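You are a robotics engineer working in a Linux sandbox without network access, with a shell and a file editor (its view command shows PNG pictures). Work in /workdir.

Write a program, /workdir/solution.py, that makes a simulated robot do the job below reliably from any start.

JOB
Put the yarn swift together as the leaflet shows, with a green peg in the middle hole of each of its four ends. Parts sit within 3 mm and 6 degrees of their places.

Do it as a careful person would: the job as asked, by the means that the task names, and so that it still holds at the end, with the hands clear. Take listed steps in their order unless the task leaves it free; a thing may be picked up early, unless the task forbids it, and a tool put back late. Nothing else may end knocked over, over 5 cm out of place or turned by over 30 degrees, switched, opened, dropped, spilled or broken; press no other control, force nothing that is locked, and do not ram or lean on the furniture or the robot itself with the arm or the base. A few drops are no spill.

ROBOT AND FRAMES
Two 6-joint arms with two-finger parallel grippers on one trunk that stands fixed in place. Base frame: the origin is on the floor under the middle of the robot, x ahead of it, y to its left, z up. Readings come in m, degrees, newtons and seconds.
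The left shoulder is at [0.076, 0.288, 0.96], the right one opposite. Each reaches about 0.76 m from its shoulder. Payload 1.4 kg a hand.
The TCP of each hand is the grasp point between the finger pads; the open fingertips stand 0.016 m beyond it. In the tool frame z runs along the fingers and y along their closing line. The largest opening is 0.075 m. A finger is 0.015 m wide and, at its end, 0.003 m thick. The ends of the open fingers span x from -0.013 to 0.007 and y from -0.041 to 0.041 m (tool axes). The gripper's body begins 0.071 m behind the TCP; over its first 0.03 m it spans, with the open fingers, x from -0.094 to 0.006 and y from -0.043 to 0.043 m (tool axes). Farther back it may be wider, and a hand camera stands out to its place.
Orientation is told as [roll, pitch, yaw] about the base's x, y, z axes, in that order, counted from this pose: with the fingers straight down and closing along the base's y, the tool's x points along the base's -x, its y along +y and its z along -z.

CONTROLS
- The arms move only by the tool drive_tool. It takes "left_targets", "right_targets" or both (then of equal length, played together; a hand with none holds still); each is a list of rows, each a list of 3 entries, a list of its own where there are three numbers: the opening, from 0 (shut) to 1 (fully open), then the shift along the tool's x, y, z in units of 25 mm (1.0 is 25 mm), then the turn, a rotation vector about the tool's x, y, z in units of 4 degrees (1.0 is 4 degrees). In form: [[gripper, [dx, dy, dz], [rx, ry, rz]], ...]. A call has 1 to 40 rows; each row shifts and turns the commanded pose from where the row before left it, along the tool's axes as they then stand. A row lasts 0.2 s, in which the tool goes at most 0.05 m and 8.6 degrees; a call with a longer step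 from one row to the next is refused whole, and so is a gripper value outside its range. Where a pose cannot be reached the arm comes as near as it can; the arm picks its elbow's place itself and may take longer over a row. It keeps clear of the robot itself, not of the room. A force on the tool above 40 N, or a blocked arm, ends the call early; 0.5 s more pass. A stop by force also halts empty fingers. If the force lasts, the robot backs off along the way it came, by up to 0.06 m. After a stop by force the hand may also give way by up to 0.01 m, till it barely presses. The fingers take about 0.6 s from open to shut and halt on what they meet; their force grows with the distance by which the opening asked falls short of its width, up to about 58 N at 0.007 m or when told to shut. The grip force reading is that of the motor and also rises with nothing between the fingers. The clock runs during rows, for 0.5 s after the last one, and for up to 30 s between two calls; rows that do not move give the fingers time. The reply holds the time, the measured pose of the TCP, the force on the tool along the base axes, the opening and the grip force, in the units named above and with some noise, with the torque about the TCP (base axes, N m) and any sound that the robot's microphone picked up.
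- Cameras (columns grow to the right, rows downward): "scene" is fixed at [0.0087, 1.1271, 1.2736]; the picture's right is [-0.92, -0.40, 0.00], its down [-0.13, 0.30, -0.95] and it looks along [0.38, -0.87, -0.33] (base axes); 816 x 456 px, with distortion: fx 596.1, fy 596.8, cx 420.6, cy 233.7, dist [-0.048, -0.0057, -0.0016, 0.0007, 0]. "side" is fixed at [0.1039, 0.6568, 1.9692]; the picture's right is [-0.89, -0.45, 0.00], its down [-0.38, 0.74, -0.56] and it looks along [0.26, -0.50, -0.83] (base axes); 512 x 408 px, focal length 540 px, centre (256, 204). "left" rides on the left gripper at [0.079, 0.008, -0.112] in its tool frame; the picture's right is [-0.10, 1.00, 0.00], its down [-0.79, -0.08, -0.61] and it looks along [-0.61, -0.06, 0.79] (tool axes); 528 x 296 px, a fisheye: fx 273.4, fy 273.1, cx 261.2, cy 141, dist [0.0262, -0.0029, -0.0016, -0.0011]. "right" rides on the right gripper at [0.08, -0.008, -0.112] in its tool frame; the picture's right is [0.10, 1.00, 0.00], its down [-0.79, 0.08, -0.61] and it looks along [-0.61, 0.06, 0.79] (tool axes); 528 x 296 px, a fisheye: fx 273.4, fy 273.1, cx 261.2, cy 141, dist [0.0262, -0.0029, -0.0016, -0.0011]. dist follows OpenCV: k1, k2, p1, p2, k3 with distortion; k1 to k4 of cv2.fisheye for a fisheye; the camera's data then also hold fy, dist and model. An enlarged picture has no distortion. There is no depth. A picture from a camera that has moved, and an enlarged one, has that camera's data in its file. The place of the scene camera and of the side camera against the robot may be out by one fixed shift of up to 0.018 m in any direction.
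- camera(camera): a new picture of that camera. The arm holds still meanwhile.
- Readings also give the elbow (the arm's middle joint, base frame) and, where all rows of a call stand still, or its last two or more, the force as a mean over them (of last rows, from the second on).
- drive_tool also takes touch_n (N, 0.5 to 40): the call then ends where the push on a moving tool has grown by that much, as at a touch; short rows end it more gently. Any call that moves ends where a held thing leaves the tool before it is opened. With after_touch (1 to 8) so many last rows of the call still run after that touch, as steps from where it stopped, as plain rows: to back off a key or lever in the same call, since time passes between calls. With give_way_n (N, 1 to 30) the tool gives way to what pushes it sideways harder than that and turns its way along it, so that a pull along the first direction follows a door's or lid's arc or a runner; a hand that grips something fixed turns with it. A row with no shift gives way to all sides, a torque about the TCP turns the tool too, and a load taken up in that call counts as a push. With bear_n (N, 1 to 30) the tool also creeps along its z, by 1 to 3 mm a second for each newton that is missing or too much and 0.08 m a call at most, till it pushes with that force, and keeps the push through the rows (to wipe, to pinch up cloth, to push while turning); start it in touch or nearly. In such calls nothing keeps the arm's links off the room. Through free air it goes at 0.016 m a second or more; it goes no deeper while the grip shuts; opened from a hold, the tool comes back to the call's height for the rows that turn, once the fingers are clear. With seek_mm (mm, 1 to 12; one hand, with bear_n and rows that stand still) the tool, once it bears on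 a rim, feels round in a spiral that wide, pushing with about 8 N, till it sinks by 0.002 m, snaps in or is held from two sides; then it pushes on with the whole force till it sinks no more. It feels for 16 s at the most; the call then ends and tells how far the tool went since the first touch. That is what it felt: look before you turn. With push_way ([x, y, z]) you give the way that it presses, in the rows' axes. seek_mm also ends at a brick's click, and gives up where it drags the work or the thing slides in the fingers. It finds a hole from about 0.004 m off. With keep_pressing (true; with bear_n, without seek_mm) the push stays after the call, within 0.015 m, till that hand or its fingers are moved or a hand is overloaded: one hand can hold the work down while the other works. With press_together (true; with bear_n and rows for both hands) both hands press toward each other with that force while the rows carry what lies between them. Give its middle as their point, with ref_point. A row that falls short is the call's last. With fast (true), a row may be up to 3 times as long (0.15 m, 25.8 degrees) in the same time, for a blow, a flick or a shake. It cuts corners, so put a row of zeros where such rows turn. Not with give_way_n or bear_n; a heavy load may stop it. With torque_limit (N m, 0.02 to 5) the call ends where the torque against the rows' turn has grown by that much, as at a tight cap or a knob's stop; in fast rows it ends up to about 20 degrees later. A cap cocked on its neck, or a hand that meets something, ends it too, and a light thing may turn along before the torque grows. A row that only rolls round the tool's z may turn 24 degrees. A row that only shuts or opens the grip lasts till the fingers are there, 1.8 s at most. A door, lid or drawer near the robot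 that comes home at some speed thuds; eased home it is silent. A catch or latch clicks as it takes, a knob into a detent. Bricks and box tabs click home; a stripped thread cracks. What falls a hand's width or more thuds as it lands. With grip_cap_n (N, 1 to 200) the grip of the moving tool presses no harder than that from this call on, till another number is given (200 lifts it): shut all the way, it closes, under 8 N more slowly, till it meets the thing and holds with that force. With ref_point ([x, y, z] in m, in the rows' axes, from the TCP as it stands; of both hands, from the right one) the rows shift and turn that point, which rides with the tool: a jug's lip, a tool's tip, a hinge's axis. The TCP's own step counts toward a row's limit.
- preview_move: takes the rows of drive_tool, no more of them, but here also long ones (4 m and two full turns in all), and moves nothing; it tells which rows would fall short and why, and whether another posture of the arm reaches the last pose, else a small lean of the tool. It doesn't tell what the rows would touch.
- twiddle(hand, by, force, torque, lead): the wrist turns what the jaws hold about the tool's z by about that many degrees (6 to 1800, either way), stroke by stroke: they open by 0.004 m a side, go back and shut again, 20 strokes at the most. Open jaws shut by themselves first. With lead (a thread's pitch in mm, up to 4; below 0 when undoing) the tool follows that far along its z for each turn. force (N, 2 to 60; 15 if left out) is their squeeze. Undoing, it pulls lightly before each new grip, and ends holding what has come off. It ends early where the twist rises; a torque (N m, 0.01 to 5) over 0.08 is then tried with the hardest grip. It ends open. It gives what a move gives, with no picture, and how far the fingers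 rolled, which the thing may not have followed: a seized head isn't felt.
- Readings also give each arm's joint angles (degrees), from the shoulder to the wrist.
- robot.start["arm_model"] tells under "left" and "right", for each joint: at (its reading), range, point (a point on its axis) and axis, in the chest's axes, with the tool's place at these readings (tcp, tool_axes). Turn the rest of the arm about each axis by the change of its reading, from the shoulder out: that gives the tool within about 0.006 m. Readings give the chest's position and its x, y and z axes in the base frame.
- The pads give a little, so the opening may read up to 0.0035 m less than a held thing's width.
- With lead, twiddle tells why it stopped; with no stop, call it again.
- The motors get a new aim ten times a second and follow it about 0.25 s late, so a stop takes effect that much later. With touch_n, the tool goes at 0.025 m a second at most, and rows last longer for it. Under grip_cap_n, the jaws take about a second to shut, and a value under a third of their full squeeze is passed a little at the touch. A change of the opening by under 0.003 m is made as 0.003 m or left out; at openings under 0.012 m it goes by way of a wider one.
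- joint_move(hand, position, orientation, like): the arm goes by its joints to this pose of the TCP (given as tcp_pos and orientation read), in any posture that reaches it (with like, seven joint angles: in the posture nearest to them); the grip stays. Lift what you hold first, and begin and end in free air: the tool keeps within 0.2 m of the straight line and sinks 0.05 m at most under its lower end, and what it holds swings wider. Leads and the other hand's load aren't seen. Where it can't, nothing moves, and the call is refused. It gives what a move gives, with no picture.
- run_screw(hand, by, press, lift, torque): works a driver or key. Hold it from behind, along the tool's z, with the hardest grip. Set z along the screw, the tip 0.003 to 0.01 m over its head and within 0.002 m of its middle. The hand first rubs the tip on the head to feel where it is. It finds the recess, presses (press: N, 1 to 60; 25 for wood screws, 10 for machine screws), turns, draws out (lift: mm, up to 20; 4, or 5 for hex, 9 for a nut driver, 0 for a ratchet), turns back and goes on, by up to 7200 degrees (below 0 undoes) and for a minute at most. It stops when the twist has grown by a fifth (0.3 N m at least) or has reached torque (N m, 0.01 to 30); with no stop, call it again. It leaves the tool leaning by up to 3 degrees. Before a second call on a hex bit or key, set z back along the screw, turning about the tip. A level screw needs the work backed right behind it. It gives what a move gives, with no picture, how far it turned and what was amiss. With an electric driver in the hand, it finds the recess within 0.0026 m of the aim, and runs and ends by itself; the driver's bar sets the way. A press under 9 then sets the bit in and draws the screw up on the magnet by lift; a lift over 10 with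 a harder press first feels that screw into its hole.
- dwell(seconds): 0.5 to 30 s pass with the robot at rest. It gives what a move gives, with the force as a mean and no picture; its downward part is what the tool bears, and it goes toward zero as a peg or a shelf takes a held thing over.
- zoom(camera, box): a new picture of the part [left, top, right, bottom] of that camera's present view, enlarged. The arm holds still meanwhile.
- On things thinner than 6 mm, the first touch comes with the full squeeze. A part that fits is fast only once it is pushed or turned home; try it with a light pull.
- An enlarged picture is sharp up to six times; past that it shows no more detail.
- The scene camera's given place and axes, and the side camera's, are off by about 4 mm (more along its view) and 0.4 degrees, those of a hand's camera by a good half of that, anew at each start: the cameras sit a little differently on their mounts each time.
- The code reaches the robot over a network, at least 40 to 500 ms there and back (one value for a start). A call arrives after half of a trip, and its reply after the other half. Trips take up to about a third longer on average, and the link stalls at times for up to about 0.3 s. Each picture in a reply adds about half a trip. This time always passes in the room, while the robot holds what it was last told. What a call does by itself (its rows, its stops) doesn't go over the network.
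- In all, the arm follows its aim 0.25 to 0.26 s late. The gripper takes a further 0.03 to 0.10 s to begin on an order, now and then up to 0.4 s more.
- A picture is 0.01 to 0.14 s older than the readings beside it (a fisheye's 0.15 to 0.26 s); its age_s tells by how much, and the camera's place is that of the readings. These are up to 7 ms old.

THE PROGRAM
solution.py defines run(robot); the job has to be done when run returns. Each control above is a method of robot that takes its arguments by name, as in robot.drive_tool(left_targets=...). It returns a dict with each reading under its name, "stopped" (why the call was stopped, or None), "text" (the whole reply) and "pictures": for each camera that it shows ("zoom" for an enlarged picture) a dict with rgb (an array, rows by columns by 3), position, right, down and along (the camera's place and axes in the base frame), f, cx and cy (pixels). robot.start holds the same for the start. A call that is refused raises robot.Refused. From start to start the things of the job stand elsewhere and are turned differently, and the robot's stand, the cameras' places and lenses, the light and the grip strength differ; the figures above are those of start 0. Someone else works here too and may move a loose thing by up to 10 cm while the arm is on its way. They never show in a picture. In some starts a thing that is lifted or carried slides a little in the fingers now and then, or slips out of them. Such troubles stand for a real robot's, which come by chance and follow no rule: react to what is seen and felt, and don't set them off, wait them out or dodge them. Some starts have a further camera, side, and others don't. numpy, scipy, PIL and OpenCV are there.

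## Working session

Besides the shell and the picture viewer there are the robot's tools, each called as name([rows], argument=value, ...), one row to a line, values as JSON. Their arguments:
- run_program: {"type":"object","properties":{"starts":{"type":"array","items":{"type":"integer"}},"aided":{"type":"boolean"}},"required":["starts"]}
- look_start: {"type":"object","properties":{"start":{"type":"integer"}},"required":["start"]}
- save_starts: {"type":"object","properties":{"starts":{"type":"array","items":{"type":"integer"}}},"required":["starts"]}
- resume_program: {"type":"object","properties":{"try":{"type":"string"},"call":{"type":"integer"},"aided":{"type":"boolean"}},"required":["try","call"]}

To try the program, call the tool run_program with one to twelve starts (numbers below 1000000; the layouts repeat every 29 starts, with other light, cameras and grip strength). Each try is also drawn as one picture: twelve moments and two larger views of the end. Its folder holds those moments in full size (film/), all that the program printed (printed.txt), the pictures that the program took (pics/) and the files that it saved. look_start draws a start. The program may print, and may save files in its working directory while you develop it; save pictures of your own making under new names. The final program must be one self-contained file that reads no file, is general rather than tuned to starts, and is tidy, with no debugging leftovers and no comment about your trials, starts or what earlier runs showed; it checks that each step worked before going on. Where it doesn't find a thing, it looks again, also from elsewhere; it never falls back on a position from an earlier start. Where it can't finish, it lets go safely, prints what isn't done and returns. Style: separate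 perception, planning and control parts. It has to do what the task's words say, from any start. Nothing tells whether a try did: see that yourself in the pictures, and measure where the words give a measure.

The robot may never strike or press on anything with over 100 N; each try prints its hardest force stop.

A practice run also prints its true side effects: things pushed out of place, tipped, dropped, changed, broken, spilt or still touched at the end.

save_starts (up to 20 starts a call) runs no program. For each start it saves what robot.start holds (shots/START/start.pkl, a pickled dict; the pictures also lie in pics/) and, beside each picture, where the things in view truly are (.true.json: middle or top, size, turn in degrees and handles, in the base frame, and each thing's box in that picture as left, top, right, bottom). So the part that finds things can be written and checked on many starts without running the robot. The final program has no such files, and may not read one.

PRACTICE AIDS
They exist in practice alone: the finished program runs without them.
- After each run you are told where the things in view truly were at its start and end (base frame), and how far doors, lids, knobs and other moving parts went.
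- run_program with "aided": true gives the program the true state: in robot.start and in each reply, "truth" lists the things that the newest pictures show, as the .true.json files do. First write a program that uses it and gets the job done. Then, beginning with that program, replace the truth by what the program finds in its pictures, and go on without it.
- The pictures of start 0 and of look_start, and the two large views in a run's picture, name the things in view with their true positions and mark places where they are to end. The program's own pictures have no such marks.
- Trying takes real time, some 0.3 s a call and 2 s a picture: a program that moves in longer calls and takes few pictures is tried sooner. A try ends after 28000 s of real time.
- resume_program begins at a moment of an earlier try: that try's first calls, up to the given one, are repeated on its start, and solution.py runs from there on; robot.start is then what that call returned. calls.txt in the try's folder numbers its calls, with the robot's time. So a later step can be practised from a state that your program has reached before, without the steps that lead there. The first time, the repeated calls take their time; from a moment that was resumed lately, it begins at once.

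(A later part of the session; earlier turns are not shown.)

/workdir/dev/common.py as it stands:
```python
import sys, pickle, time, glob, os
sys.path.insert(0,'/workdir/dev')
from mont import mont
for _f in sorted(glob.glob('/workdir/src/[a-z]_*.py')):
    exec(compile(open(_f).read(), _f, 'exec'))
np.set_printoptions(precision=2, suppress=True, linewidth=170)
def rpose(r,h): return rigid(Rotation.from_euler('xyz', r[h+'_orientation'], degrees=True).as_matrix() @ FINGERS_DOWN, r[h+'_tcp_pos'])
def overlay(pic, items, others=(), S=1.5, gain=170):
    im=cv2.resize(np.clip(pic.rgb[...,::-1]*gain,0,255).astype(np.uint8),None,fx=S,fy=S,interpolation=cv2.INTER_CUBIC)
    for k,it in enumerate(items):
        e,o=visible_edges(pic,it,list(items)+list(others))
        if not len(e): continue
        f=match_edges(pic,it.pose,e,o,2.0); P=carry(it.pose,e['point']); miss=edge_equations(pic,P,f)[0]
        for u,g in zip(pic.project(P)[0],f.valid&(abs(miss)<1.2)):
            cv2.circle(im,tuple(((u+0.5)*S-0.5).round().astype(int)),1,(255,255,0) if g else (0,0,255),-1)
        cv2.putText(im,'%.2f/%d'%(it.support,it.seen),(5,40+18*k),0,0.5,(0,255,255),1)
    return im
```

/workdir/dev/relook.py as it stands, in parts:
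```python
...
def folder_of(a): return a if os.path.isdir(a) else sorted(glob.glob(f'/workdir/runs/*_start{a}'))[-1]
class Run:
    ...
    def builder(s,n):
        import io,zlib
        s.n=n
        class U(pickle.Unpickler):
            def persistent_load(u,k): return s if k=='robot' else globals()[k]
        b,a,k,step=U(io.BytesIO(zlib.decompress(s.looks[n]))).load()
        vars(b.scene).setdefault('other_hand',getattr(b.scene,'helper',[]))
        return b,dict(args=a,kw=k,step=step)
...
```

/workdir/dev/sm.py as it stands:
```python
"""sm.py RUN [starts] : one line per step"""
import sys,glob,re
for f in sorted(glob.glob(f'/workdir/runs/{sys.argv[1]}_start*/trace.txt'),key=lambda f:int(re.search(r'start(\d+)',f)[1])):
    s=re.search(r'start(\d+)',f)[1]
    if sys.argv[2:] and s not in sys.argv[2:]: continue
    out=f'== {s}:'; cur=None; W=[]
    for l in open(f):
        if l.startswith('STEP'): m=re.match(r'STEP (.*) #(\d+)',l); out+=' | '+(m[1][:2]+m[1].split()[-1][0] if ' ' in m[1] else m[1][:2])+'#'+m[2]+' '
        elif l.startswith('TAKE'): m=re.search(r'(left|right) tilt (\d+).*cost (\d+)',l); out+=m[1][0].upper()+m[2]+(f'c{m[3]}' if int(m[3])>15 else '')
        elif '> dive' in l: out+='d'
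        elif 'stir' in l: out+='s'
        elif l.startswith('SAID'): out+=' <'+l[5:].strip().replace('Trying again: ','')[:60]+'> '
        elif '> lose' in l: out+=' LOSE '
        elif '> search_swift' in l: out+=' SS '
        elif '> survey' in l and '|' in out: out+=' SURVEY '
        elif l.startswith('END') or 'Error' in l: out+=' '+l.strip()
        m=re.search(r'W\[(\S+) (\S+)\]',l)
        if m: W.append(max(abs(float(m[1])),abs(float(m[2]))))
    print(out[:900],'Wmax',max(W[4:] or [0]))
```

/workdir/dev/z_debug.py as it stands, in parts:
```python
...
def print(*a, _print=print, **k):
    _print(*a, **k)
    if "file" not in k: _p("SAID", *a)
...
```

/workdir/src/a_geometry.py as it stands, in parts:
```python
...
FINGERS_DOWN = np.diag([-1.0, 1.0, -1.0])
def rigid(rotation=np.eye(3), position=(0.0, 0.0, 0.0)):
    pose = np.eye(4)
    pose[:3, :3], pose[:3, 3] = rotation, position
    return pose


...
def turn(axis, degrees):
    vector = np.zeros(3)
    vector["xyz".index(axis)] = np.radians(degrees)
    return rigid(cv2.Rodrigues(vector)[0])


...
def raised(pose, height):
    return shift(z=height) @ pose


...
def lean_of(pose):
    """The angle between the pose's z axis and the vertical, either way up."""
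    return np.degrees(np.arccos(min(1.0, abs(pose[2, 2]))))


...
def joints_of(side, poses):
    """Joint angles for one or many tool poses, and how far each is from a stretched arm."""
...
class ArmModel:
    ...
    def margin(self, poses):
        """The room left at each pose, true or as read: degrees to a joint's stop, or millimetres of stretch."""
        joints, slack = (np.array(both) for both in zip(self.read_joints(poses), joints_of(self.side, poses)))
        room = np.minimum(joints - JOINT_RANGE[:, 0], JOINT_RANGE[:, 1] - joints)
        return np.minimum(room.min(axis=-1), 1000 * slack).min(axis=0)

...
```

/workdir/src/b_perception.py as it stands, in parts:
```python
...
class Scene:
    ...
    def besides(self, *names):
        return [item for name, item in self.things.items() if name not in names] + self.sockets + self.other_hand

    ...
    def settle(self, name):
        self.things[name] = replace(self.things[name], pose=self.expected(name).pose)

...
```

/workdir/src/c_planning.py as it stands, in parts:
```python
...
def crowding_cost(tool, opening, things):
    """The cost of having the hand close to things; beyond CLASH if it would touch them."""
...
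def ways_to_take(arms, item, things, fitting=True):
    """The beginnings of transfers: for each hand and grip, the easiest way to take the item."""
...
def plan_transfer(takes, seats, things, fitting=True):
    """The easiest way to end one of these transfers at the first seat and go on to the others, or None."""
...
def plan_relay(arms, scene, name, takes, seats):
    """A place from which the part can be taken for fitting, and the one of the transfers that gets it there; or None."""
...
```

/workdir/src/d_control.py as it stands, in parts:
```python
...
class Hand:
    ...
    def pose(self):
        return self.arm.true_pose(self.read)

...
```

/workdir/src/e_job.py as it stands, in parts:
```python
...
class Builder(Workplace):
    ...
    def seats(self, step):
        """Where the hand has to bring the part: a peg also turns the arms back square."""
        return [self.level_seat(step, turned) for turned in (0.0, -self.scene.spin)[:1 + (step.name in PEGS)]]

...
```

run_program(starts=[124,125,126,127,128,129,130,131,132,133,134,145], aided=true)

```text
start 124: the program ran to its end; ended at 614 s after 372 calls; force stops 0; side effects: none; picture: runs/055_start124/film.png
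truly, at the start (base frame, m): swift base middle [0.379, 0.008, 0.77], turned 123.0 degrees; dark cross foot middle [0.405, 0.315, 0.763], turned -7.0 degrees; bearing disc middle [0.521, -0.159, 0.752], turned 141.0 degrees; swift arm middle [0.415, 0.395, 0.763], turned -7.0 degrees; swift arm middle [0.424, 0.474, 0.763], turned -7.0 degrees; green yarn peg middle [0.312, -0.198, 0.798], turned -95.0 degrees; green yarn peg middle [0.303, -0.297, 0.798], turned -95.0 degrees; green yarn peg middle [0.411, -0.207, 0.798], turned -95.0 degrees; green yarn peg middle [0.402, -0.306, 0.798], turned -95.0 degrees; swift peg board middle [0.406, -0.266, 0.752], turned -95.0 degrees; swift bar board middle [0.415, 0.395, 0.747], turned -97.0 degrees
truly, at the end (base frame, m): swift base middle [0.378, 0.011, 0.77], turned 123.0 degrees; dark cross foot middle [0.378, 0.011, 0.749], turned 33.0 degrees; bearing disc middle [0.378, 0.011, 0.764], turned -141.0 degrees; swift arm middle [0.378, 0.011, 0.779], turned -58.0 degrees; swift arm middle [0.378, 0.011, 0.779], turned 32.0 degrees; green yarn peg middle [0.322, 0.099, 0.822], turned -61.0 degrees; green yarn peg middle [0.434, -0.078, 0.822], turned -135.0 degrees; green yarn peg middle [0.467, 0.067, 0.822], turned -60.0 degrees; green yarn peg middle [0.288, -0.044, 0.822], turned -49.0 degrees; closet door middle [0.277, -0.666, 1.056], slid to 0.88 (shut 0.0, open 0.88); swift bar board middle [0.415, 0.395, 0.747], turned -97.0 degrees; swift peg board middle [0.405, -0.267, 0.752], turned -95.0 degrees
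truly, parts that move: closet door slides from 0 (shut) to 880 (open) mm: 880 at the start, 880 to 880 on the way, 880 at the end
The yarn swift is together.

start 125: the program ran to its end; ended at 143 s after 88 calls; force stops 1, the hardest at 40 N; side effects: swift board b is still touched; picture: runs/055_start125/film.png
truly, at the start (base frame, m): swift base middle [0.408, -0.045, 0.77], turned 162.0 degrees; dark cross foot middle [0.454, 0.302, 0.763], turned 2.0 degrees; bearing disc middle [0.612, -0.124, 0.749], turned -95.0 degrees; swift arm middle [0.452, 0.382, 0.763], turned 2.0 degrees; swift arm middle [0.449, 0.462, 0.763], turned 2.0 degrees; green yarn peg middle [0.378, -0.213, 0.798], turned -88.0 degrees; green yarn peg middle [0.38, -0.313, 0.798], turned -88.0 degrees; green yarn peg middle [0.478, -0.21, 0.798], turned -88.0 degrees; green yarn peg middle [0.48, -0.31, 0.798], turned -88.0 degrees; swift peg board middle [0.479, -0.27, 0.752], turned -88.0 degrees; swift bar board middle [0.452, 0.382, 0.747], turned -88.0 degrees; closet door middle [0.327, -0.666, 1.056], slid to 0.88 (shut 0.0, open 0.88)
truly, at the end (base frame, m): 
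truly, parts that move: closet door slides from 0 (shut) to 880 (open) mm: 880 at the start, 880 to 880 on the way, 880 at the end
Trying again: the right hand was stopped (stopped in row 18 (right hand): the arm was blocked (hand on something outside); the commanded pose is now the measured one).
Not finished: the right hand was stopped (stopped in row 3 (right hand): the arm was blocked (hand on something outside); the commanded pose is now the measured one). Not in place: lower arm, upper arm, first peg, second peg, third peg, fourth peg, disc.
The hands are not parked: the right hand was stopped (stopped in row 1 (right hand): the force on the tool passed its limit at 40 N (the readings are from after the stop); the commanded pose is now the measured one).

start 126: the program ran to its end; ended at 915 s after 636 calls; force stops 0; side effects: none; picture: runs/055_start126/film.png
truly, at the start (base frame, m): swift base middle [0.35, -0.062, 0.77], turned -98.0 degrees; dark cross foot middle [0.388, 0.149, 0.763], turned 1.0 degrees; bearing disc middle [0.538, -0.352, 0.752], turned 51.0 degrees; swift arm middle [0.387, 0.229, 0.763], turned 1.0 degrees; swift arm middle [0.386, 0.309, 0.763], turned 1.0 degrees; green yarn peg middle [0.32, -0.353, 0.798], turned -85.0 degrees; green yarn peg middle [0.329, -0.452, 0.798], turned -85.0 degrees; green yarn peg middle [0.419, -0.344, 0.798], turned -85.0 degrees; green yarn peg middle [0.428, -0.444, 0.798], turned -85.0 degrees; swift peg board middle [0.425, -0.404, 0.752], turned -85.0 degrees; swift bar board middle [0.387, 0.229, 0.747], turned -89.0 degrees
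truly, at the end (base frame, m): swift base middle [0.347, -0.066, 0.77], turned -98.0 degrees; dark cross foot middle [0.347, -0.066, 0.749], turned -8.0 degrees; bearing disc middle [0.347, -0.066, 0.764], turned 132.0 degrees; swift arm middle [0.346, -0.066, 0.779], turned -98.0 degrees; swift arm middle [0.347, -0.066, 0.779], turned -8.0 degrees; green yarn peg middle [0.451, -0.081, 0.822], turned -47.0 degrees; green yarn peg middle [0.332, -0.17, 0.822], turned -15.0 degrees; green yarn peg middle [0.36, 0.039, 0.822], turned -86.0 degrees; green yarn peg middle [0.243, -0.051, 0.822], turned -168.0 degrees; swift bar board middle [0.387, 0.229, 0.747], turned -89.0 degrees; swift peg board middle [0.423, -0.403, 0.752], turned -85.0 degrees
truly, parts that move: closet door slides from 0 (shut) to 880 (open) mm: 880 at the start, 880 to 880 on the way, 880 at the end
Trying again: the swift is not where it was.
Trying again: the swift is not where it was.
Trying again: the swift is not where it was.
The yarn swift is together.

start 127: the program ran to its end; ended at 778 s after 489 calls; force stops 0; side effects: none; picture: runs/055_start127/film.png
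truly, at the start (base frame, m): swift base middle [0.575, -0.043, 0.77], turned -118.0 degrees; dark cross foot middle [0.569, 0.204, 0.763], turned 4.0 degrees; bearing disc middle [0.775, -0.391, 0.746], turned 41.0 degrees; swift arm middle [0.563, 0.283, 0.763], turned 4.0 degrees; swift arm middle [0.558, 0.363, 0.763], turned 4.0 degrees; green yarn peg middle [0.442, -0.311, 0.798], turned -92.0 degrees; green yarn peg middle [0.439, -0.411, 0.798], turned -92.0 degrees; green yarn peg middle [0.542, -0.315, 0.798], turned -92.0 degrees; green yarn peg middle [0.539, -0.415, 0.798], turned -92.0 degrees; closet door middle [0.427, -0.766, 1.056], slid to 0.88 (shut 0.0, open 0.88); swift bar board middle [0.563, 0.283, 0.747], turned -86.0 degrees; swift peg board middle [0.54, -0.375, 0.752], turned -92.0 degrees
truly, at the end (base frame, m): swift base middle [0.495, -0.035, 0.77], turned -180.0 degrees; dark cross foot middle [0.494, -0.035, 0.749], turned -90.0 degrees; bearing disc middle [0.495, -0.035, 0.764], turned 85.0 degrees; swift arm middle [0.495, -0.035, 0.779], turned 0.0 degrees; swift arm middle [0.495, -0.035, 0.779], turned -90.0 degrees; green yarn peg middle [0.495, 0.07, 0.822], turned -43.0 degrees; green yarn peg middle [0.6, -0.034, 0.822], turned -32.0 degrees; green yarn peg middle [0.39, -0.035, 0.822], turned -52.0 degrees; green yarn peg middle [0.495, -0.14, 0.822], turned -64.0 degrees; swift peg board middle [0.537, -0.375, 0.752], turned -92.0 degrees; swift bar board middle [0.563, 0.283, 0.747], turned -86.0 degrees
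truly, parts that move: closet door slides from 0 (shut) to 880 (open) mm: 880 at the start, 880 to 880 on the way, 880 at the end
The yarn swift is together.

start 128: the program ran to its end; ended at 717 s after 395 calls; force stops 0; side effects: none; picture: runs/055_start128/film.png
truly, at the start (base frame, m): swift base middle [0.438, 0.037, 0.77], turned 10.0 degrees; dark cross foot middle [0.436, 0.238, 0.763], turned 0.0 degrees; bearing disc middle [0.606, -0.195, 0.752], turned 154.0 degrees; swift arm middle [0.435, 0.318, 0.763], turned 0.0 degrees; swift arm middle [0.435, 0.398, 0.763], turned 0.0 degrees; green yarn peg middle [0.355, -0.27, 0.798], turned -85.0 degrees; green yarn peg middle [0.363, -0.369, 0.798], turned -85.0 degrees; green yarn peg middle [0.455, -0.262, 0.798], turned -85.0 degrees; green yarn peg middle [0.462, -0.361, 0.798], turned -85.0 degrees; swift peg board middle [0.459, -0.321, 0.752], turned -85.0 degrees; swift bar board middle [0.435, 0.318, 0.747], turned -90.0 degrees
truly, at the end (base frame, m): swift base middle [0.438, 0.037, 0.77], turned 10.0 degrees; dark cross foot middle [0.438, 0.037, 0.749], turned -80.0 degrees; bearing disc middle [0.438, 0.038, 0.764], turned -149.0 degrees; swift arm middle [0.438, 0.037, 0.779], turned 9.0 degrees; swift arm middle [0.438, 0.037, 0.779], turned -81.0 degrees; green yarn peg middle [0.542, 0.054, 0.822], turned -2.0 degrees; green yarn peg middle [0.454, -0.067, 0.822], turned -49.0 degrees; green yarn peg middle [0.421, 0.141, 0.822], turned -1.0 degrees; green yarn peg middle [0.335, 0.021, 0.822], turned -29.0 degrees; swift bar board middle [0.435, 0.318, 0.747], turned -90.0 degrees; swift peg board middle [0.458, -0.321, 0.752], turned -85.0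 degrees; closet door middle [0.327, -0.716, 1.056], slid to 0.88 (shut 0.0, open 0.88)
truly, parts that move: closet door slides from 0 (shut) to 880 (open) mm: 880 at the start, 880 to 880 on the way, 880 at the end
The yarn swift is together.

start 129: the program ran to its end; ended at 575 s after 382 calls; force stops 0; side effects: none; picture: runs/055_start129/film.png
truly, at the start (base frame, m): swift base middle [0.446, 0.01, 0.77], turned 0.0 degrees; dark cross foot middle [0.488, 0.238, 0.763], turned 2.0 degrees; bearing disc middle [0.609, -0.168, 0.749], turned -88.0 degrees; swift arm middle [0.469, 0.337, 0.763], turned -173.0 degrees; swift arm middle [0.483, 0.398, 0.763], turned 2.0 degrees; green yarn peg middle [0.417, -0.242, 0.798], turned -93.0 degrees; green yarn peg middle [0.412, -0.342, 0.798], turned -93.0 degrees; green yarn peg middle [0.517, -0.247, 0.798], turned -93.0 degrees; green yarn peg middle [0.512, -0.347, 0.798], turned -93.0 degrees; swift peg board middle [0.514, -0.307, 0.752], turned -93.0 degrees; swift bar board middle [0.486, 0.318, 0.747], turned -88.0 degrees
truly, at the end (base frame, m): swift base middle [0.448, 0.012, 0.77], turned 0.0 degrees; dark cross foot middle [0.448, 0.012, 0.749], turned -90.0 degrees; bearing disc middle [0.448, 0.012, 0.764], turned -59.0 degrees; swift arm middle [0.448, 0.012, 0.779], turned 180.0 degrees; swift arm middle [0.448, 0.012, 0.779], turned -90.0 degrees; green yarn peg middle [0.449, 0.117, 0.822], turned -62.0 degrees; green yarn peg middle [0.553, 0.011, 0.822], turned -49.0 degrees; green yarn peg middle [0.343, 0.013, 0.822], turned -46.0 degrees; green yarn peg middle [0.448, -0.093, 0.822], turned -63.0 degrees; swift bar board middle [0.486,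 0.318, 0.747], turned -89.0 degrees; swift peg board middle [0.512, -0.307, 0.752], turned -93.0 degrees; closet door middle [0.377, -0.716, 1.056], slid to 0.88 (shut 0.0, open 0.88)
truly, parts that move: closet door slides from 0 (shut) to 880 (open) mm: 880 at the start, 880 to 880 on the way, 880 at the end
Trying again: the left hand was stopped (stopped in row 5 (left hand): the held thing left the tool; the commanded pose is now the measured one).
The yarn swift is together.

start 130: the program ran to its end; ended at 701 s after 398 calls; force stops 0; side effects: none; picture: runs/055_start130/film.png
truly, at the start (base frame, m): swift base middle [0.497, 0.041, 0.77], turned -12.0 degrees; dark cross foot middle [0.495, 0.349, 0.763], turned 2.0 degrees; bearing disc middle [0.669, -0.235, 0.752], turned -48.0 degrees; swift arm middle [0.492, 0.429, 0.763], turned 2.0 degrees; swift arm middle [0.489, 0.509, 0.763], turned 2.0 degrees; green yarn peg middle [0.41, -0.138, 0.798], turned -92.0 degrees; green yarn peg middle [0.407, -0.238, 0.798], turned -92.0 degrees; green yarn peg middle [0.51, -0.141, 0.798], turned -92.0 degrees; green yarn peg middle [0.507, -0.241, 0.798], turned -92.0 degrees; swift peg board middle [0.508, -0.201, 0.752], turned -92.0 degrees; swift bar board middle [0.492, 0.429, 0.747], turned -88.0 degrees
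truly, at the end (base frame, m): swift base middle [0.437, 0.047, 0.77], turned -45.0 degrees; dark cross foot middle [0.437, 0.047, 0.749], turned 45.0 degrees; bearing disc middle [0.437, 0.047, 0.764], turned 54.0 degrees; swift arm middle [0.437, 0.048, 0.779], turned -45.0 degrees; swift arm middle [0.437, 0.048, 0.779], turned 45.0 degrees; green yarn peg middle [0.511, 0.122, 0.822], turned -58.0 degrees; green yarn peg middle [0.511, -0.027, 0.822], turned -72.0 degrees; green yarn peg middle [0.363, 0.122, 0.822], turned -58.0 degrees; green yarn peg middle [0.363, -0.027, 0.822], turned -44.0 degrees; closet door middle [0.377, -0.616, 1.056], slid to 0.88 (shut 0.0, open 0.88); swift bar board middle [0.492, 0.429, 0.747], turned -88.0 degrees; swift peg board middle [0.506, -0.202, 0.752], turned -92.0 degrees
truly, parts that move: closet door slides from 0 (shut) to 880 (open) mm: 880 at the start, 880 to 880 on the way, 880 at the end
The yarn swift is together.

start 131: the program ran to its end; ended at 663 s after 486 calls; force stops 0; side effects: none; picture: runs/055_start131/film.png
truly, at the start (base frame, m): swift base middle [0.457, 0.047, 0.77], turned 34.0 degrees; dark cross foot middle [0.448, 0.243, 0.763], turned 5.0 degrees; bearing disc middle [0.66, -0.242, 0.746], turned 127.0 degrees; swift arm middle [0.417, 0.33, 0.763], turned 11.0 degrees; swift arm middle [0.433, 0.403, 0.763], turned 5.0 degrees; green yarn peg middle [0.355, -0.255, 0.798], turned -90.0 degrees; green yarn peg middle [0.355, -0.355, 0.798], turned -90.0 degrees; green yarn peg middle [0.455, -0.255, 0.798], turned -90.0 degrees; green yarn peg middle [0.455, -0.355, 0.798], turned -90.0 degrees; swift peg board middle [0.455, -0.315, 0.752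], turned -90.0 degrees; swift bar board middle [0.441, 0.323, 0.747], turned -85.0 degrees
truly, at the end (base frame, m): swift base middle [0.405, -0.023, 0.77], turned 15.0 degrees; dark cross foot middle [0.405, -0.023, 0.749], turned -75.0 degrees; bearing disc middle [0.406, -0.023, 0.764], turned -170.0 degrees; swift arm middle [0.405, -0.023, 0.779], turned 14.0 degrees; swift arm middle [0.405, -0.023, 0.779], turned -75.0 degrees; green yarn peg middle [0.506, 0.004, 0.822], turned -86.0 degrees; green yarn peg middle [0.303, -0.049, 0.822], turned -46.0 degrees; green yarn peg middle [0.377, 0.079, 0.822], turned -108.0 degrees; green yarn peg middle [0.433, -0.124, 0.822], turned -58.0 degrees; swift bar board middle [0.441, 0.323, 0.747], turned -85.0 degrees; swift peg board middle [0.454, -0.315, 0.752], turned -90.0 degrees; closet door middle [0.327, -0.716, 1.056], slid to 0.88 (shut 0.0, open 0.88)
truly, parts that move: closet door slides from 0 (shut) to 880 (open) mm: 880 at the start, 880 to 880 on the way, 880 at the end
The yarn swift is together.

start 132: the program ran to its end; ended at 648 s after 369 calls; force stops 0; side effects: none; picture: runs/055_start132/film.png
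truly, at the start (base frame, m): swift base middle [0.466, 0.01, 0.77], turned -158.0 degrees; dark cross foot middle [0.402, 0.288, 0.763], turned 5.0 degrees; bearing disc middle [0.549, -0.11, 0.746], turned 18.0 degrees; swift arm middle [0.503, 0.375, 0.762], turned -1.0 degrees; swift arm middle [0.389, 0.448, 0.763], turned 5.0 degrees; green yarn peg middle [0.305, -0.205, 0.798], turned -90.0 degrees; green yarn peg middle [0.305, -0.305, 0.798], turned -90.0 degrees; green yarn peg middle [0.405, -0.205, 0.798], turned -90.0 degrees; green yarn peg middle [0.405, -0.305, 0.798], turned -90.0 degrees; swift peg board middle [0.405, -0.265, 0.752], turned -90.0 degrees; swift bar board middle [0.396, 0.368, 0.747], turned -85.0 degrees
truly, at the end (base frame, m): swift base middle [0.361, 0.014, 0.77], turned -90.0 degrees; dark cross foot middle [0.361, 0.014, 0.749], turned 0.0 degrees; bearing disc middle [0.361, 0.014, 0.764], turned 20.0 degrees; swift arm middle [0.361, 0.014, 0.779], turned -90.0 degrees; swift arm middle [0.361, 0.014, 0.779], turned 0.0 degrees; green yarn peg middle [0.256, 0.014, 0.822], turned 15.0 degrees; green yarn peg middle [0.361, -0.092, 0.822], turned -58.0 degrees; green yarn peg middle [0.361, 0.119, 0.822], turned -44.0 degrees; green yarn peg middle [0.466, 0.013, 0.822], turned -42.0 degrees; swift bar board middle [0.396, 0.368, 0.747], turned -85.0 degrees; swift peg board middle [0.404, -0.266, 0.752], turned -90.0 degrees; closet door middle [0.277, -0.666, 1.056], slid to 0.88 (shut 0.0, open 0.88)
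truly, parts that move: closet door slides from 0 (shut) to 880 (open) mm: 880 at the start, 880 to 880 on the way, 880 at the end
The yarn swift is together.

start 133: the program ran to its end; ended at 1148 s after 548 calls; force stops 0; side effects: swift peg on the floor; picture: runs/055_start133/film.png
truly, at the start (base frame, m): swift base middle [0.598, 0.077, 0.77], turned -75.0 degrees; dark cross foot middle [0.528, 0.355, 0.763], turned 14.0 degrees; bearing disc middle [0.655, -0.209, 0.752], turned 101.0 degrees; swift arm middle [0.508, 0.433, 0.763], turned 14.0 degrees; swift arm middle [0.488, 0.51, 0.763], turned 14.0 degrees; green yarn peg middle [0.396, -0.145, 0.798], turned -93.0 degrees; green yarn peg middle [0.39, -0.245, 0.798], turned -93.0 degrees; green yarn peg middle [0.496, -0.151, 0.798], turned -93.0 degrees; green yarn peg middle [0.49, -0.251, 0.798], turned -93.0 degrees; closet door middle [0.377, -0.616, 1.056], slid to 0.88 (shut 0.0, open 0.88); swift peg board middle [0.492, -0.211, 0.752], turned -93.0 degrees; swift bar board middle [0.508, 0.433, 0.747], turned -76.0 degrees
truly, at the end (base frame, m): swift base middle [0.428, 0.069, 0.77], turned -52.0 degrees; dark cross foot middle [0.427, 0.069, 0.749], turned 39.0 degrees; bearing disc middle [0.427, 0.069, 0.764], turned 118.0 degrees; swift arm middle [0.428, 0.069, 0.779], turned 129.0 degrees; swift arm middle [0.428, 0.069, 0.779], turned -140.0 degrees; green yarn peg middle [0.494, -0.012, 0.822], turned 142.0 degrees; green yarn peg middle [0.242, 0.16, 0.008], turned -106.0 degrees; green yarn peg middle [0.347, 0.002, 0.822], turned 140.0 degrees; green yarn peg middle [0.362, 0.151, 0.822], turned -55.0 degrees; closet door middle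 [0.377, -0.616, 1.056], slid to 0.88 (shut 0.0, open 0.88); swift peg board middle [0.491, -0.211, 0.752], turned -93.0 degrees; swift bar board middle [0.508, 0.433, 0.747], turned -76.0 degrees
truly, parts that move: closet door slides from 0 (shut) to 880 (open) mm: 880 at the start, 880 to 880 on the way, 880 at the end
Trying again: the swift is not where it was.
Trying again: the fourth peg is not where it was.
Not finished: could not find the fourth peg. Not in place: fourth peg.

start 134: the program ran to its end; ended at 574 s after 400 calls; force stops 0; side effects: none; picture: runs/055_start134/film.png
truly, at the start (base frame, m): swift base middle [0.512, 0.088, 0.77], turned 123.0 degrees; dark cross foot middle [0.465, 0.332, 0.763], turned 4.0 degrees; bearing disc middle [0.548, -0.249, 0.752], turned 4.0 degrees; swift arm middle [0.459, 0.412, 0.763], turned 4.0 degrees; swift arm middle [0.454, 0.491, 0.763], turned 4.0 degrees; green yarn peg middle [0.373, -0.153, 0.798], turned -96.0 degrees; green yarn peg middle [0.362, -0.252, 0.798], turned -96.0 degrees; green yarn peg middle [0.473, -0.164, 0.798], turned -96.0 degrees; green yarn peg middle [0.462, -0.263, 0.798], turned -96.0 degrees; closet door middle [0.327, -0.616, 1.056], slid to 0.88 (shut 0.0, open 0.88); swift bar board middle [0.459, 0.412, 0.747], turned -86.0 degrees; swift peg board middle [0.466, -0.223, 0.752], turned -96.0 degrees
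truly, at the end (base frame, m): swift base middle [0.409, 0.045, 0.77], turned 120.0 degrees; dark cross foot middle [0.409, 0.045, 0.749], turned 30.0 degrees; bearing disc middle [0.409, 0.045, 0.764], turned 33.0 degrees; swift arm middle [0.409, 0.045, 0.779], turned -60.0 degrees; swift arm middle [0.409, 0.046, 0.779], turned 29.0 degrees; green yarn peg middle [0.357, 0.137, 0.822], turned -69.0 degrees; green yarn peg middle [0.461, -0.046, 0.822], turned -81.0 degrees; green yarn peg middle [0.501, 0.097, 0.822], turned -53.0 degrees; green yarn peg middle [0.317, -0.005, 0.822], turned -52.0 degrees; closet door middle [0.327, -0.616, 1.056], slid to 0.88 (shut 0.0, open 0.88); swift bar board middle [0.459, 0.412, 0.747], turned -86.0 degrees; swift peg board middle [0.465, -0.225, 0.752], turned -96.0 degrees
truly, parts that move: closet door slides from 0 (shut) to 880 (open) mm: 880 at the start, 880 to 880 on the way, 880 at the end
Trying again: the base is not where it was.
The yarn swift is together.

start 145: the program ran to its end; ended at 679 s after 417 calls; force stops 0; side effects: none; picture: runs/055_start145/film.png
truly, at the start (base frame, m): swift base middle [0.494, -0.008, 0.77], turned -12.0 degrees; dark cross foot middle [0.486, 0.196, 0.763], turned -14.0 degrees; bearing disc middle [0.653, -0.287, 0.752], turned -36.0 degrees; swift arm middle [0.505, 0.273, 0.763], turned -14.0 degrees; swift arm middle [0.524, 0.351, 0.763], turned -14.0 degrees; green yarn peg middle [0.411, -0.324, 0.798], turned -84.0 degrees; green yarn peg middle [0.421, -0.423, 0.798], turned -84.0 degrees; green yarn peg middle [0.51, -0.313, 0.798], turned -84.0 degrees; green yarn peg middle [0.521, -0.412, 0.798], turned -84.0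 degrees; closet door middle [0.377, -0.766, 1.056], slid to 0.88 (shut 0.0, open 0.88); swift bar board middle [0.505, 0.273, 0.747], turned -104.0 degrees; swift peg board middle [0.516, -0.373, 0.752], turned -84.0 degrees
truly, at the end (base frame, m): swift base middle [0.451, -0.085, 0.77], turned 0.0 degrees; dark cross foot middle [0.451, -0.086, 0.749], turned -90.0 degrees; bearing disc middle [0.451, -0.085, 0.764], turned 26.0 degrees; swift arm middle [0.45, -0.085, 0.779], turned 1.0 degrees; swift arm middle [0.45, -0.086, 0.779], turned -89.0 degrees; green yarn peg middle [0.345, -0.086, 0.822], turned -36.0 degrees; green yarn peg middle [0.451, -0.191, 0.822], turned -55.0 degrees; green yarn peg middle [0.449, 0.019, 0.822], turned -38.0 degrees; green yarn peg middle [0.555, -0.085, 0.822], turned 5.0 degrees; swift peg board middle [0.515, -0.372, 0.752], turned -84.0 degrees; swift bar board middle [0.505, 0.273, 0.747], turned -104.0 degrees
truly, parts that move: closet door slides from 0 (shut) to 880 (open) mm: 880 at the start, 880 to 880 on the way, 880 at the end
Trying again: the base is not where it was.
Trying again: the left hand was stopped (stopped in row 7 (left hand): the held thing left the tool; the commanded pose is now the measured one).
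The yarn swift is together.
```

```bash
cd /workdir; python3 dev/sm.py 055; sed -n '/STEP disc/,$p' runs/055_start125/trace.txt | cut -c1-220 | head -70
```

```text
== 124: | crf#12 L15dsd | di#52 R15c20d | loa#87 L15dss | upa#119 L15d | sep#145 R20 | thp#179 R28L42 | fop#248 R20L20 | fip#303 R20L20 <The yarn swift is together.>  END real 1355s cpu 105s calls 372 Wmax 4.0
== 125: | ba#12 L15 | crf#33 L15ds | di#72 R28c81 <the right hand was stopped (stopped in row 18 (right hand): >  <Not finished: the right hand was stopped (stopped in row 3 (>  <The hands are not parked: the right hand was stopped (stoppe>  END real 211s cpu 22s calls 88 Wmax 9.0
== 126: | crf#12 L15ds | di#44 R15c20d | loa#71 L15d | upa#97 L15ds | sep#132 R20 | thp#170 R20L35 | fop#225 R28L35 LOSE L58c27R20 <the swift is not where it was.>  SS R20 <the swift is not where it was.>  SS R20 <the swift is not where it was.>  SS  SS  | fip#564 R20L20 <The yarn swift is together.>  END real 2214s cpu 197s calls 636 Wmax 3.0
== 127: | ba#21 R25 | crf#44 L25dss | di#83  LOSE  LOSE  LOSE  LOSE  LOSE  LOSE  LOSE R47c57R22c21d | loa#218 L25d | upa#250 L25d | sep#276 R35 | thp#312 R35L20 | fip#375 R42L42 | fop#436 R20L20 <The yarn swift is together.>  END real 1296s cpu 119s calls 489 Wmax 4.0
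== 128: | crf#60 L15d | di#89 R28c22d | loa#118 L15d | upa#144 L15d | sep#170 R35 | thp#220 R42c17L42 | fip#281 R28L35 | fop#334 R20L20 <The yarn swift is together.>  END real 1252s cpu 111s calls 395 Wmax 9.0
== 129: | crf#12 L15ds | di#43 R28c26d | loa#84 L15dd | upa#125 L15 <the left hand was stopped (stopped in row 5 (left hand): the>  LOSE L15d | fop#166 R35 | fip#202 R35L20 | thp#267 R35L35 | sep#327 R20L20 <The yarn swift is together.>  END real 1194s cpu 97s calls 382 Wmax 4.0
== 130: | ba#15 L15 | crf#35 L15d | di#62  LOSE R42L22c21d | loa#113 L15d | upa#138 L15dd | thp#174 L35 | fop#209 R42c28L35 | sep#276 R28L20 | fip#331 R20L20 <The yarn swift is together.>  END real 1311s cpu 116s calls 398 Wmax 3.0
== 131: | ba#15 R15 | crf#36 L15d | di#73 R28c46d | loa#108 L15d | upa#140 L15ds | fop#175 R20 | fip#211 R28L35 | sep#348 R20L20 | thp#409 R20L20 | thp#459 L20 <The yarn swift is together.>  END real 1463s cpu 119s calls 486 Wmax 3.0
== 132: | ba#18 R15 | crf#38 L15ds | di#71 R22c21d | loa#102 L15d | upa#130 L15d | thp#158 R28 | fop#192 R35L10 | fip#247 R28L35 | sep#310 R10L10 <The yarn swift is together.>  END real 1220s cpu 113s calls 369 Wmax 3.0
== 133: | ba#15 L35 | crf#35 L15d | di#68 R28c53d | loa#99 L15d | upa#135 L15d | fop#165 R20 | fip#203 R42c26L42 | thp#276 R28L20 | sep#343 R42c35L42 <the swift is not where it was.>  SS  LOSE  SS  | fop#409 L20 LOSE  <the fourth peg is not where it was.>  SURVEY  <Not finished: could not find the fourth peg. Not in place: f>  END real 1640s cpu 163s calls 548 Wmax 8.0
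== 134: | ba#12 L15 LOSE  <the base is not where it was.> L25 | crf#38 L15d | di#67 R15c21d | loa#106 L15d | upa#133 L15d | sep#167 R28 | fop#207 R42c17L42 | thp#266 R20L20 | fip#321 R20L20 <The yarn swift is together.>  END real 1049s cpu 111s calls 400 Wmax 3.0
== 145: | ba#15 R15 LOSE  <the base is not where it was.> R25 | crf#41 L25d | di#70  LOSE R28c64d | loa#103 L25 <the left hand was stopped (stopped in row 7 (left hand): the>  LOSE L25ddss | upa#162 L25d | thp#192 R28 | sep#232 R35L20 | fip#297 R35L42 | fop#358 R20L20 <The yarn swift is together.>  END real 1356s cpu 108s calls 417 Wmax 5.0
STEP disc #72 seat [0.420 0.002 0.764] yaw -75 errors [-0.0 0.1 -0.2 0.8 -0.4 -2.6][3 -2 0] [-0.1 -0.4 -0.2 -2.3 2.2 -1.2][-9 -7 -1]
TAKE disc #72 t=105.8 right tilt 28 x-8 spins 45 135 cost 81 at [0.621 -0.132 0.748]
     jaw 66 -> 65.9
  #77 r di98 grasp[-16.8 -14.8 47.5][-0.4 -1.1 -0.0]
     nudge err[-3.1 -0.4 7.1] lag[2.8 1.2 8.2] F[-0 -1 0] w65.9
  #79 r di95 grasp[-6.2 -0.7 29.4][-0.6 -1.1 0.1]
     nudge err[-11.2 -5.0 -8.3] lag[-1.1 -0.5 -0.9] F[1 0 -1] w65.9
  #81 r di88 grasp[-10.9 4.2 12.9][0.7 1.2 0.1]
     nudge err[-3.6 -0.4 6.3] lag[2.8 2.2 6.2] F[-2 -1 0] w65.9
  #83 r di89 grasp[-10.7 4.2 8.6][1.3 3.0 -0.1]
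     nudge err[3.0 1.7 7.3] lag[0.3 1.1 -1.1] F[-2 0 1] w65.9
  #85 r di97 grasp[4.6 -4.1 18.9][0.7 1.1 0.1]
   !! 86 stopped in row 18 (right hand): the arm was blocked (hand on something outside); the commanded pose is now the measured one
SAID Trying again: the right hand was stopped (stopped in row 18 (right hand): the arm was blocked (hand on something outside); the commanded pose is now the measured one).
   > recover
   !! 87 stopped in row 3 (right hand): the arm was blocked (hand on something outside); the commanded pose is now the measured one
SAID Not finished: the right hand was stopped (stopped in row 3 (right hand): the arm was blocked (hand on something outside); the commanded pose is now the measured one). Not in place: lower arm, upper arm, first peg, s
   !! 88 stopped in row 1 (right hand): the force on the tool passed its limit at 40 N (the readings are from after the stop); the commanded pose is now the measured one
SAID The hands are not parked: the right hand was stopped (stopped in row 1 (right hand): the force on the tool passed its limit at 40 N (the readings are from after the stop); the commanded pose is now the measured one)
END real 211s cpu 22s calls 88
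```

View /workdir/runs/055_start125/film.png

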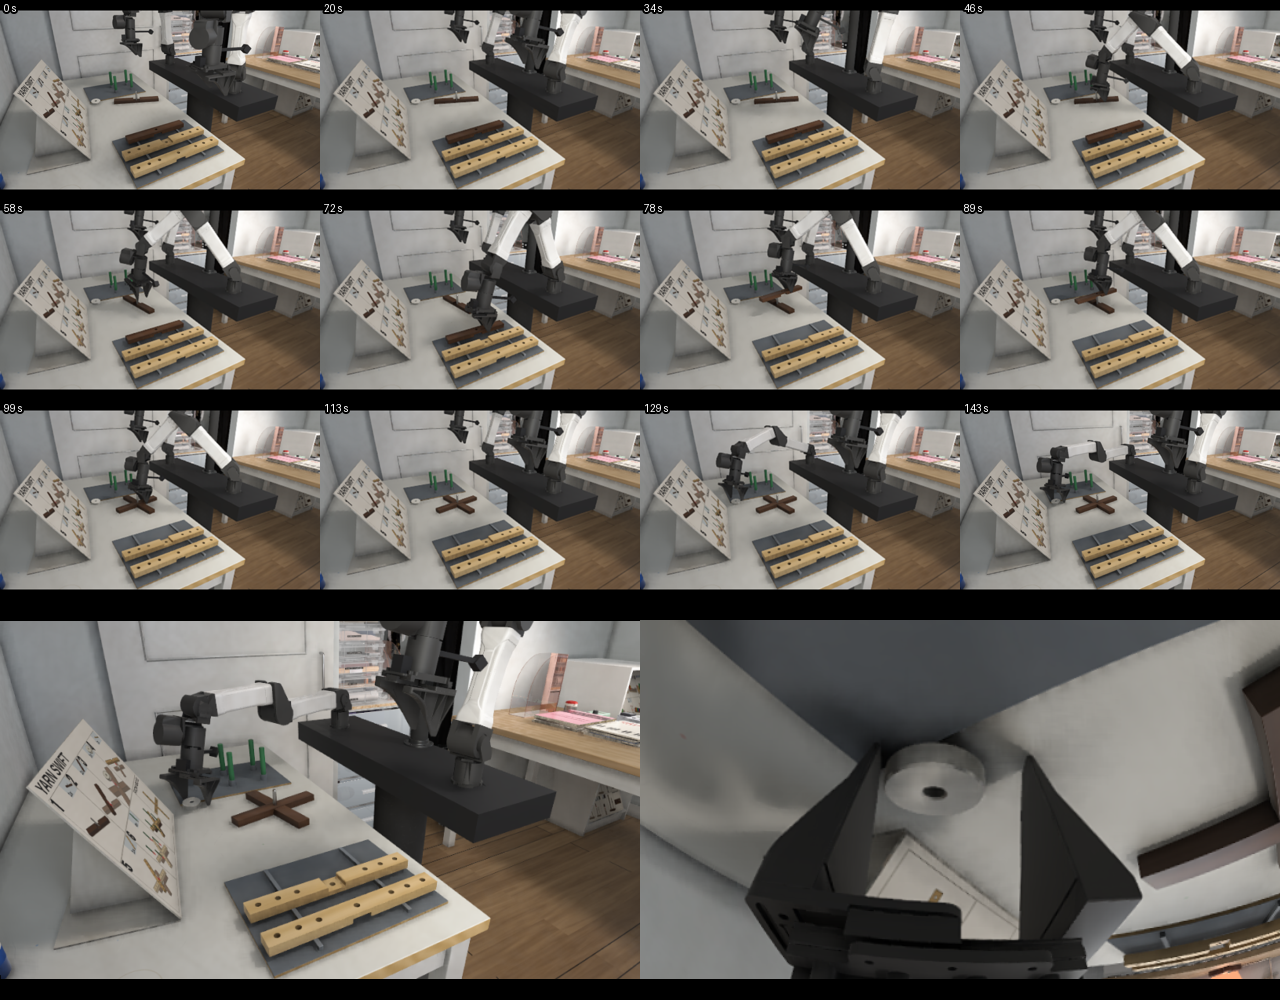

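```bash
cd /workdir/dev; cat > t82.py <<'EOF'
from relook import *
def rd(r,side):
    return rigid(Rotation.from_euler("xyz", r[side+'_orientation'], degrees=True).as_matrix() @ FINGERS_DOWN, r[side+'_tcp_pos'])
R=Run(folder_of(sys.argv[1])); side=sys.argv[2]
np.set_printoptions(precision=1,suppress=True,linewidth=200)
for n in range(int(sys.argv[3]),int(sys.argv[4])+1):
    name,kw,r=R.calls[n-1]
    if name=='zoom':
        b,_=R.builder(n); h=b.hands[side]
        print(n,'zoom aim slack %.1f'%(1000*joints_of(side,h.aim)[1]),joints_of(side,h.aim)[0],'true',1000*h.pose[:3,3],'err',h.arm.errors[:6],h.arm.errors[6:12],h.arm.errors[12:]); continue
    if side+'_targets' not in kw: continue
    p=rd(r,side); j,s=joints_of(side,p)
    print(n,len(kw[side+'_targets']),1000*p[:3,3],'slack %.1f'%(1000*s),j,r.get(side+'_joint angles') or r.get(side+'_joint_angles'),r[side+'_force'])
EOF
python3 t82.py 125 right 73 88
```

```text
74 4 [ 241.8 -336.9 1019.4] slack 164.3 [ -8.6 -15.1 107.8  80.2  -0.6   9.7] [-8.6, -15.0, 0.0, 107.8, 80.2, 90.6, -9.7] [-0.3, -0.1, -0.9]
75 40 [ 613.4 -140.4  810.7] slack 0.5 [17.1 77.6 18.6 63.6  4.2 30.9] [17.1, 77.4, 0.0, 18.9, 63.5, 85.8, -30.9] [2.7, 0.9, 0.1]
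76 3 [ 615.6 -139.   812.4] slack 0.6 [17.2 77.1 19.2 62.8  4.2 31.1] [17.2, 77.4, 0.0, 18.8, 63.0, 85.8, -31.1] [3.2, 1.1, -1.7]
77 zoom aim slack 0.6 [17.3 76.6 19.2 62.5  4.3 31.2] true [ 613.6 -137.5  817.8] err [-0.1 -0.4 -0.2 -2.3  2.2 -1.2] [ 1.5  0.4 -0.5 -9.  -6.8 -1. ] [ 0.  -0.3 -0.3 -0.1 -0.  -0. ]
78 7 [ 614.3 -124.5  791.2] slack 0.8 [18.8 79.1 20.1 59.9  3.3 29.9] [18.8, 79.1, 0.0, 20.0, 59.9, 86.6, -29.9] [-0.3, -1.0, 0.2]
79 zoom aim slack 0.7 [18.8 79.7 19.6 60.2  3.2 29.6] true [ 613.7 -131.8  791.2] err [-0.4 -0.1 -0.1 -2.7  2.6 -0.6] [ 2.6  1.5 -0.6 -8.1 -7.7  0.6] [ 0.4 -6.  -3.6 -0.5 -0.1 -0. ]
80 8 [ 607.5 -129.1  775.6] slack 0.5 [18.6 81.3 18.7 61.4  3.3 29.7] [18.6, 81.4, 0.0, 18.5, 61.5, 86.7, -29.7] [1.1, 0.4, -0.8]
81 zoom aim slack 0.1 [18.6 82.4 15.8 62.7  3.1 29.4] true [ 606.1 -136.2  775.7] err [-0.4 -0.1 -0.  -2.8  2.6 -0.6] [ 2.7  1.6 -0.6 -8.1 -7.7  0.9] [-0.4 -5.8 -3.  -0.4 -0.1 -0.1]
82 6 [ 614.1 -126.7  790.1] slack 0.1 [18.6 81.4 15.6 62.5  3.1 29.6] [18.6, 80.6, 0.0, 17.1, 61.6, 86.9, -29.6] [-1.6, -1.2, 0.3]
83 zoom aim slack 0.0 [18.6 82.6 13.9 63.1  3.1 29.6] true [ 613.2 -132.2  790.3] err [-0.4 -0.1 -0.  -2.8  2.6 -0.6] [ 2.6  1.5 -0.7 -8.1 -7.7  0.7] [ 0.2 -4.2 -3.3 -0.4 -0.1 -0. ]
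84 13 [ 627.8 -121.5  810.4] slack 0.1 [18.5 79.1 16.5 59.7  3.8 30.2] [18.5, 79.7, 0.0, 15.2, 60.4, 86.2, -30.2] [-1.6, 0.0, 1.1]
85 zoom aim slack 1.1 [18.5 77.4 21.1 57.3  3.9 30.1] true [ 620.5 -128.9  794.9] err [-0.4  0.  -0.2 -2.7  2.6 -0.6] [ 2.7  1.7 -0.9 -8.4 -7.8  0. ] [ -5.7  -5.7 -18.9  -0.6   0.2  -0. ]
86 19 [ 619.8 -125.1  802.3] slack -0.0 [18.6 81.1 13.8 62.9  3.3 30.4] [18.6, 80.5, 0.0, 14.9, 62.3, 86.8, -30.4] [-3.8, -0.5, 7.7]
87 38 [ 583.5 -135.3  754.2] slack 1.5 [19.4 81.5 22.6 63.5  1.6 31.6] [19.4, 81.3, 0.0, 22.9, 63.3, 88.4, -31.7] [-48.1, -16.3, 10.3]
88 40 [ 589.1 -135.1  760.9] slack 1.1 [19.2 81.4 21.4 63.5  1.7 31.7] [19.2, 81.1, 0.0, 22.0, 63.2, 88.3, -31.7] [-44.5, -15.4, 16.9]
```

```bash
cd /workdir/dev; cat > t83.py <<'EOF'
from relook import *
R=Run(folder_of(sys.argv[1])); b,L=R.builder(-int(sys.argv[2])); step=L['step']; sc=b.scene; name=step.name
np.set_printoptions(precision=3,suppress=True,linewidth=200)
sc.settle(name); it=sc.things[name]; print(it.place,lean_of(it.pose),it.remoteness)
takes=ways_to_take(b.arms,it,sc.besides(name),fitting=False)
for t in takes:
    tool=it.pose@turn('z',t.spin)@t.grip.tool
    print(t.arm.side,'tilt %.0f'%lean_of(t.grip.tool),t.spin,'cost %.1f'%t.cost,'margin',[round(float(t.arm.margin(raised(tool,h))),1) for h in (0,0.03,0.05,0.062)],'crowd %.0f'%crowding_cost(tool,t.grip.opening,sc.besides(name)))
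p=plan_transfer(takes,b.seats(step),sc.besides(name)); print(p and (p.arm.side,lean_of(p.grip.tool),p.spin,p.cost))
r=plan_relay(b.arms,sc,name,takes,b.seats(step)); print(r and (r[0][:3,3],r[1].arm.side,lean_of(r[1].grip.tool),r[1].cost))
EOF
python3 t83.py 125 72
```

```text
[ 0.621 -0.132  0.748] 7.7766964870710735 0.9533994813778227
left tilt 5 0.0 cost inf margin [-160.1, -162.7, -165.1, -166.8] crowd 128
left tilt 15 0.0 cost inf margin [-124.9, -127.5, -130.0, -131.8] crowd 127
left tilt 22 0.0 cost inf margin [-101.1, -103.6, -106.1, -107.8] crowd 125
left tilt 28 0.0 cost inf margin [-81.5, -83.8, -86.1, -87.8] crowd 124
left tilt 35 0.0 cost inf margin [-60.0, -61.8, -63.8, -65.4] crowd 123
left tilt 42 0.0 cost inf margin [-40.1, -41.2, -42.8, -44.1] crowd 121
left tilt 47 330 cost 279.3 margin [4.7, 5.1, 4.5, 3.7] crowd 224
right tilt 5 0.0 cost inf margin [-81.6, -84.6, -87.4, -89.4] crowd 128
right tilt 15 0.0 cost inf margin [-39.0, -42.2, -45.2, -47.3] crowd 127
right tilt 22 0.0 cost inf margin [-9.1, -12.2, -15.2, -17.4] crowd 125
right tilt 28 45 cost 64.9 margin [9.0, 5.8, 2.8, 0.6] crowd 17
right tilt 35 45 cost 30.1 margin [34.8, 32.0, 29.1, 27.0] crowd 18
right tilt 42 60 cost 17.6 margin [36.4, 33.9, 31.2, 29.2] crowd 3
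right tilt 47 60 cost 20.1 margin [48.5, 47.4, 45.0, 43.2] crowd 4
('right', np.float64(27.999999999999996), 45, np.float64(81.34500860427826))
(array([ 0.54 , -0.07 ,  0.746]), 'right', np.float64(42.0), np.float64(17.662036549793953))
```

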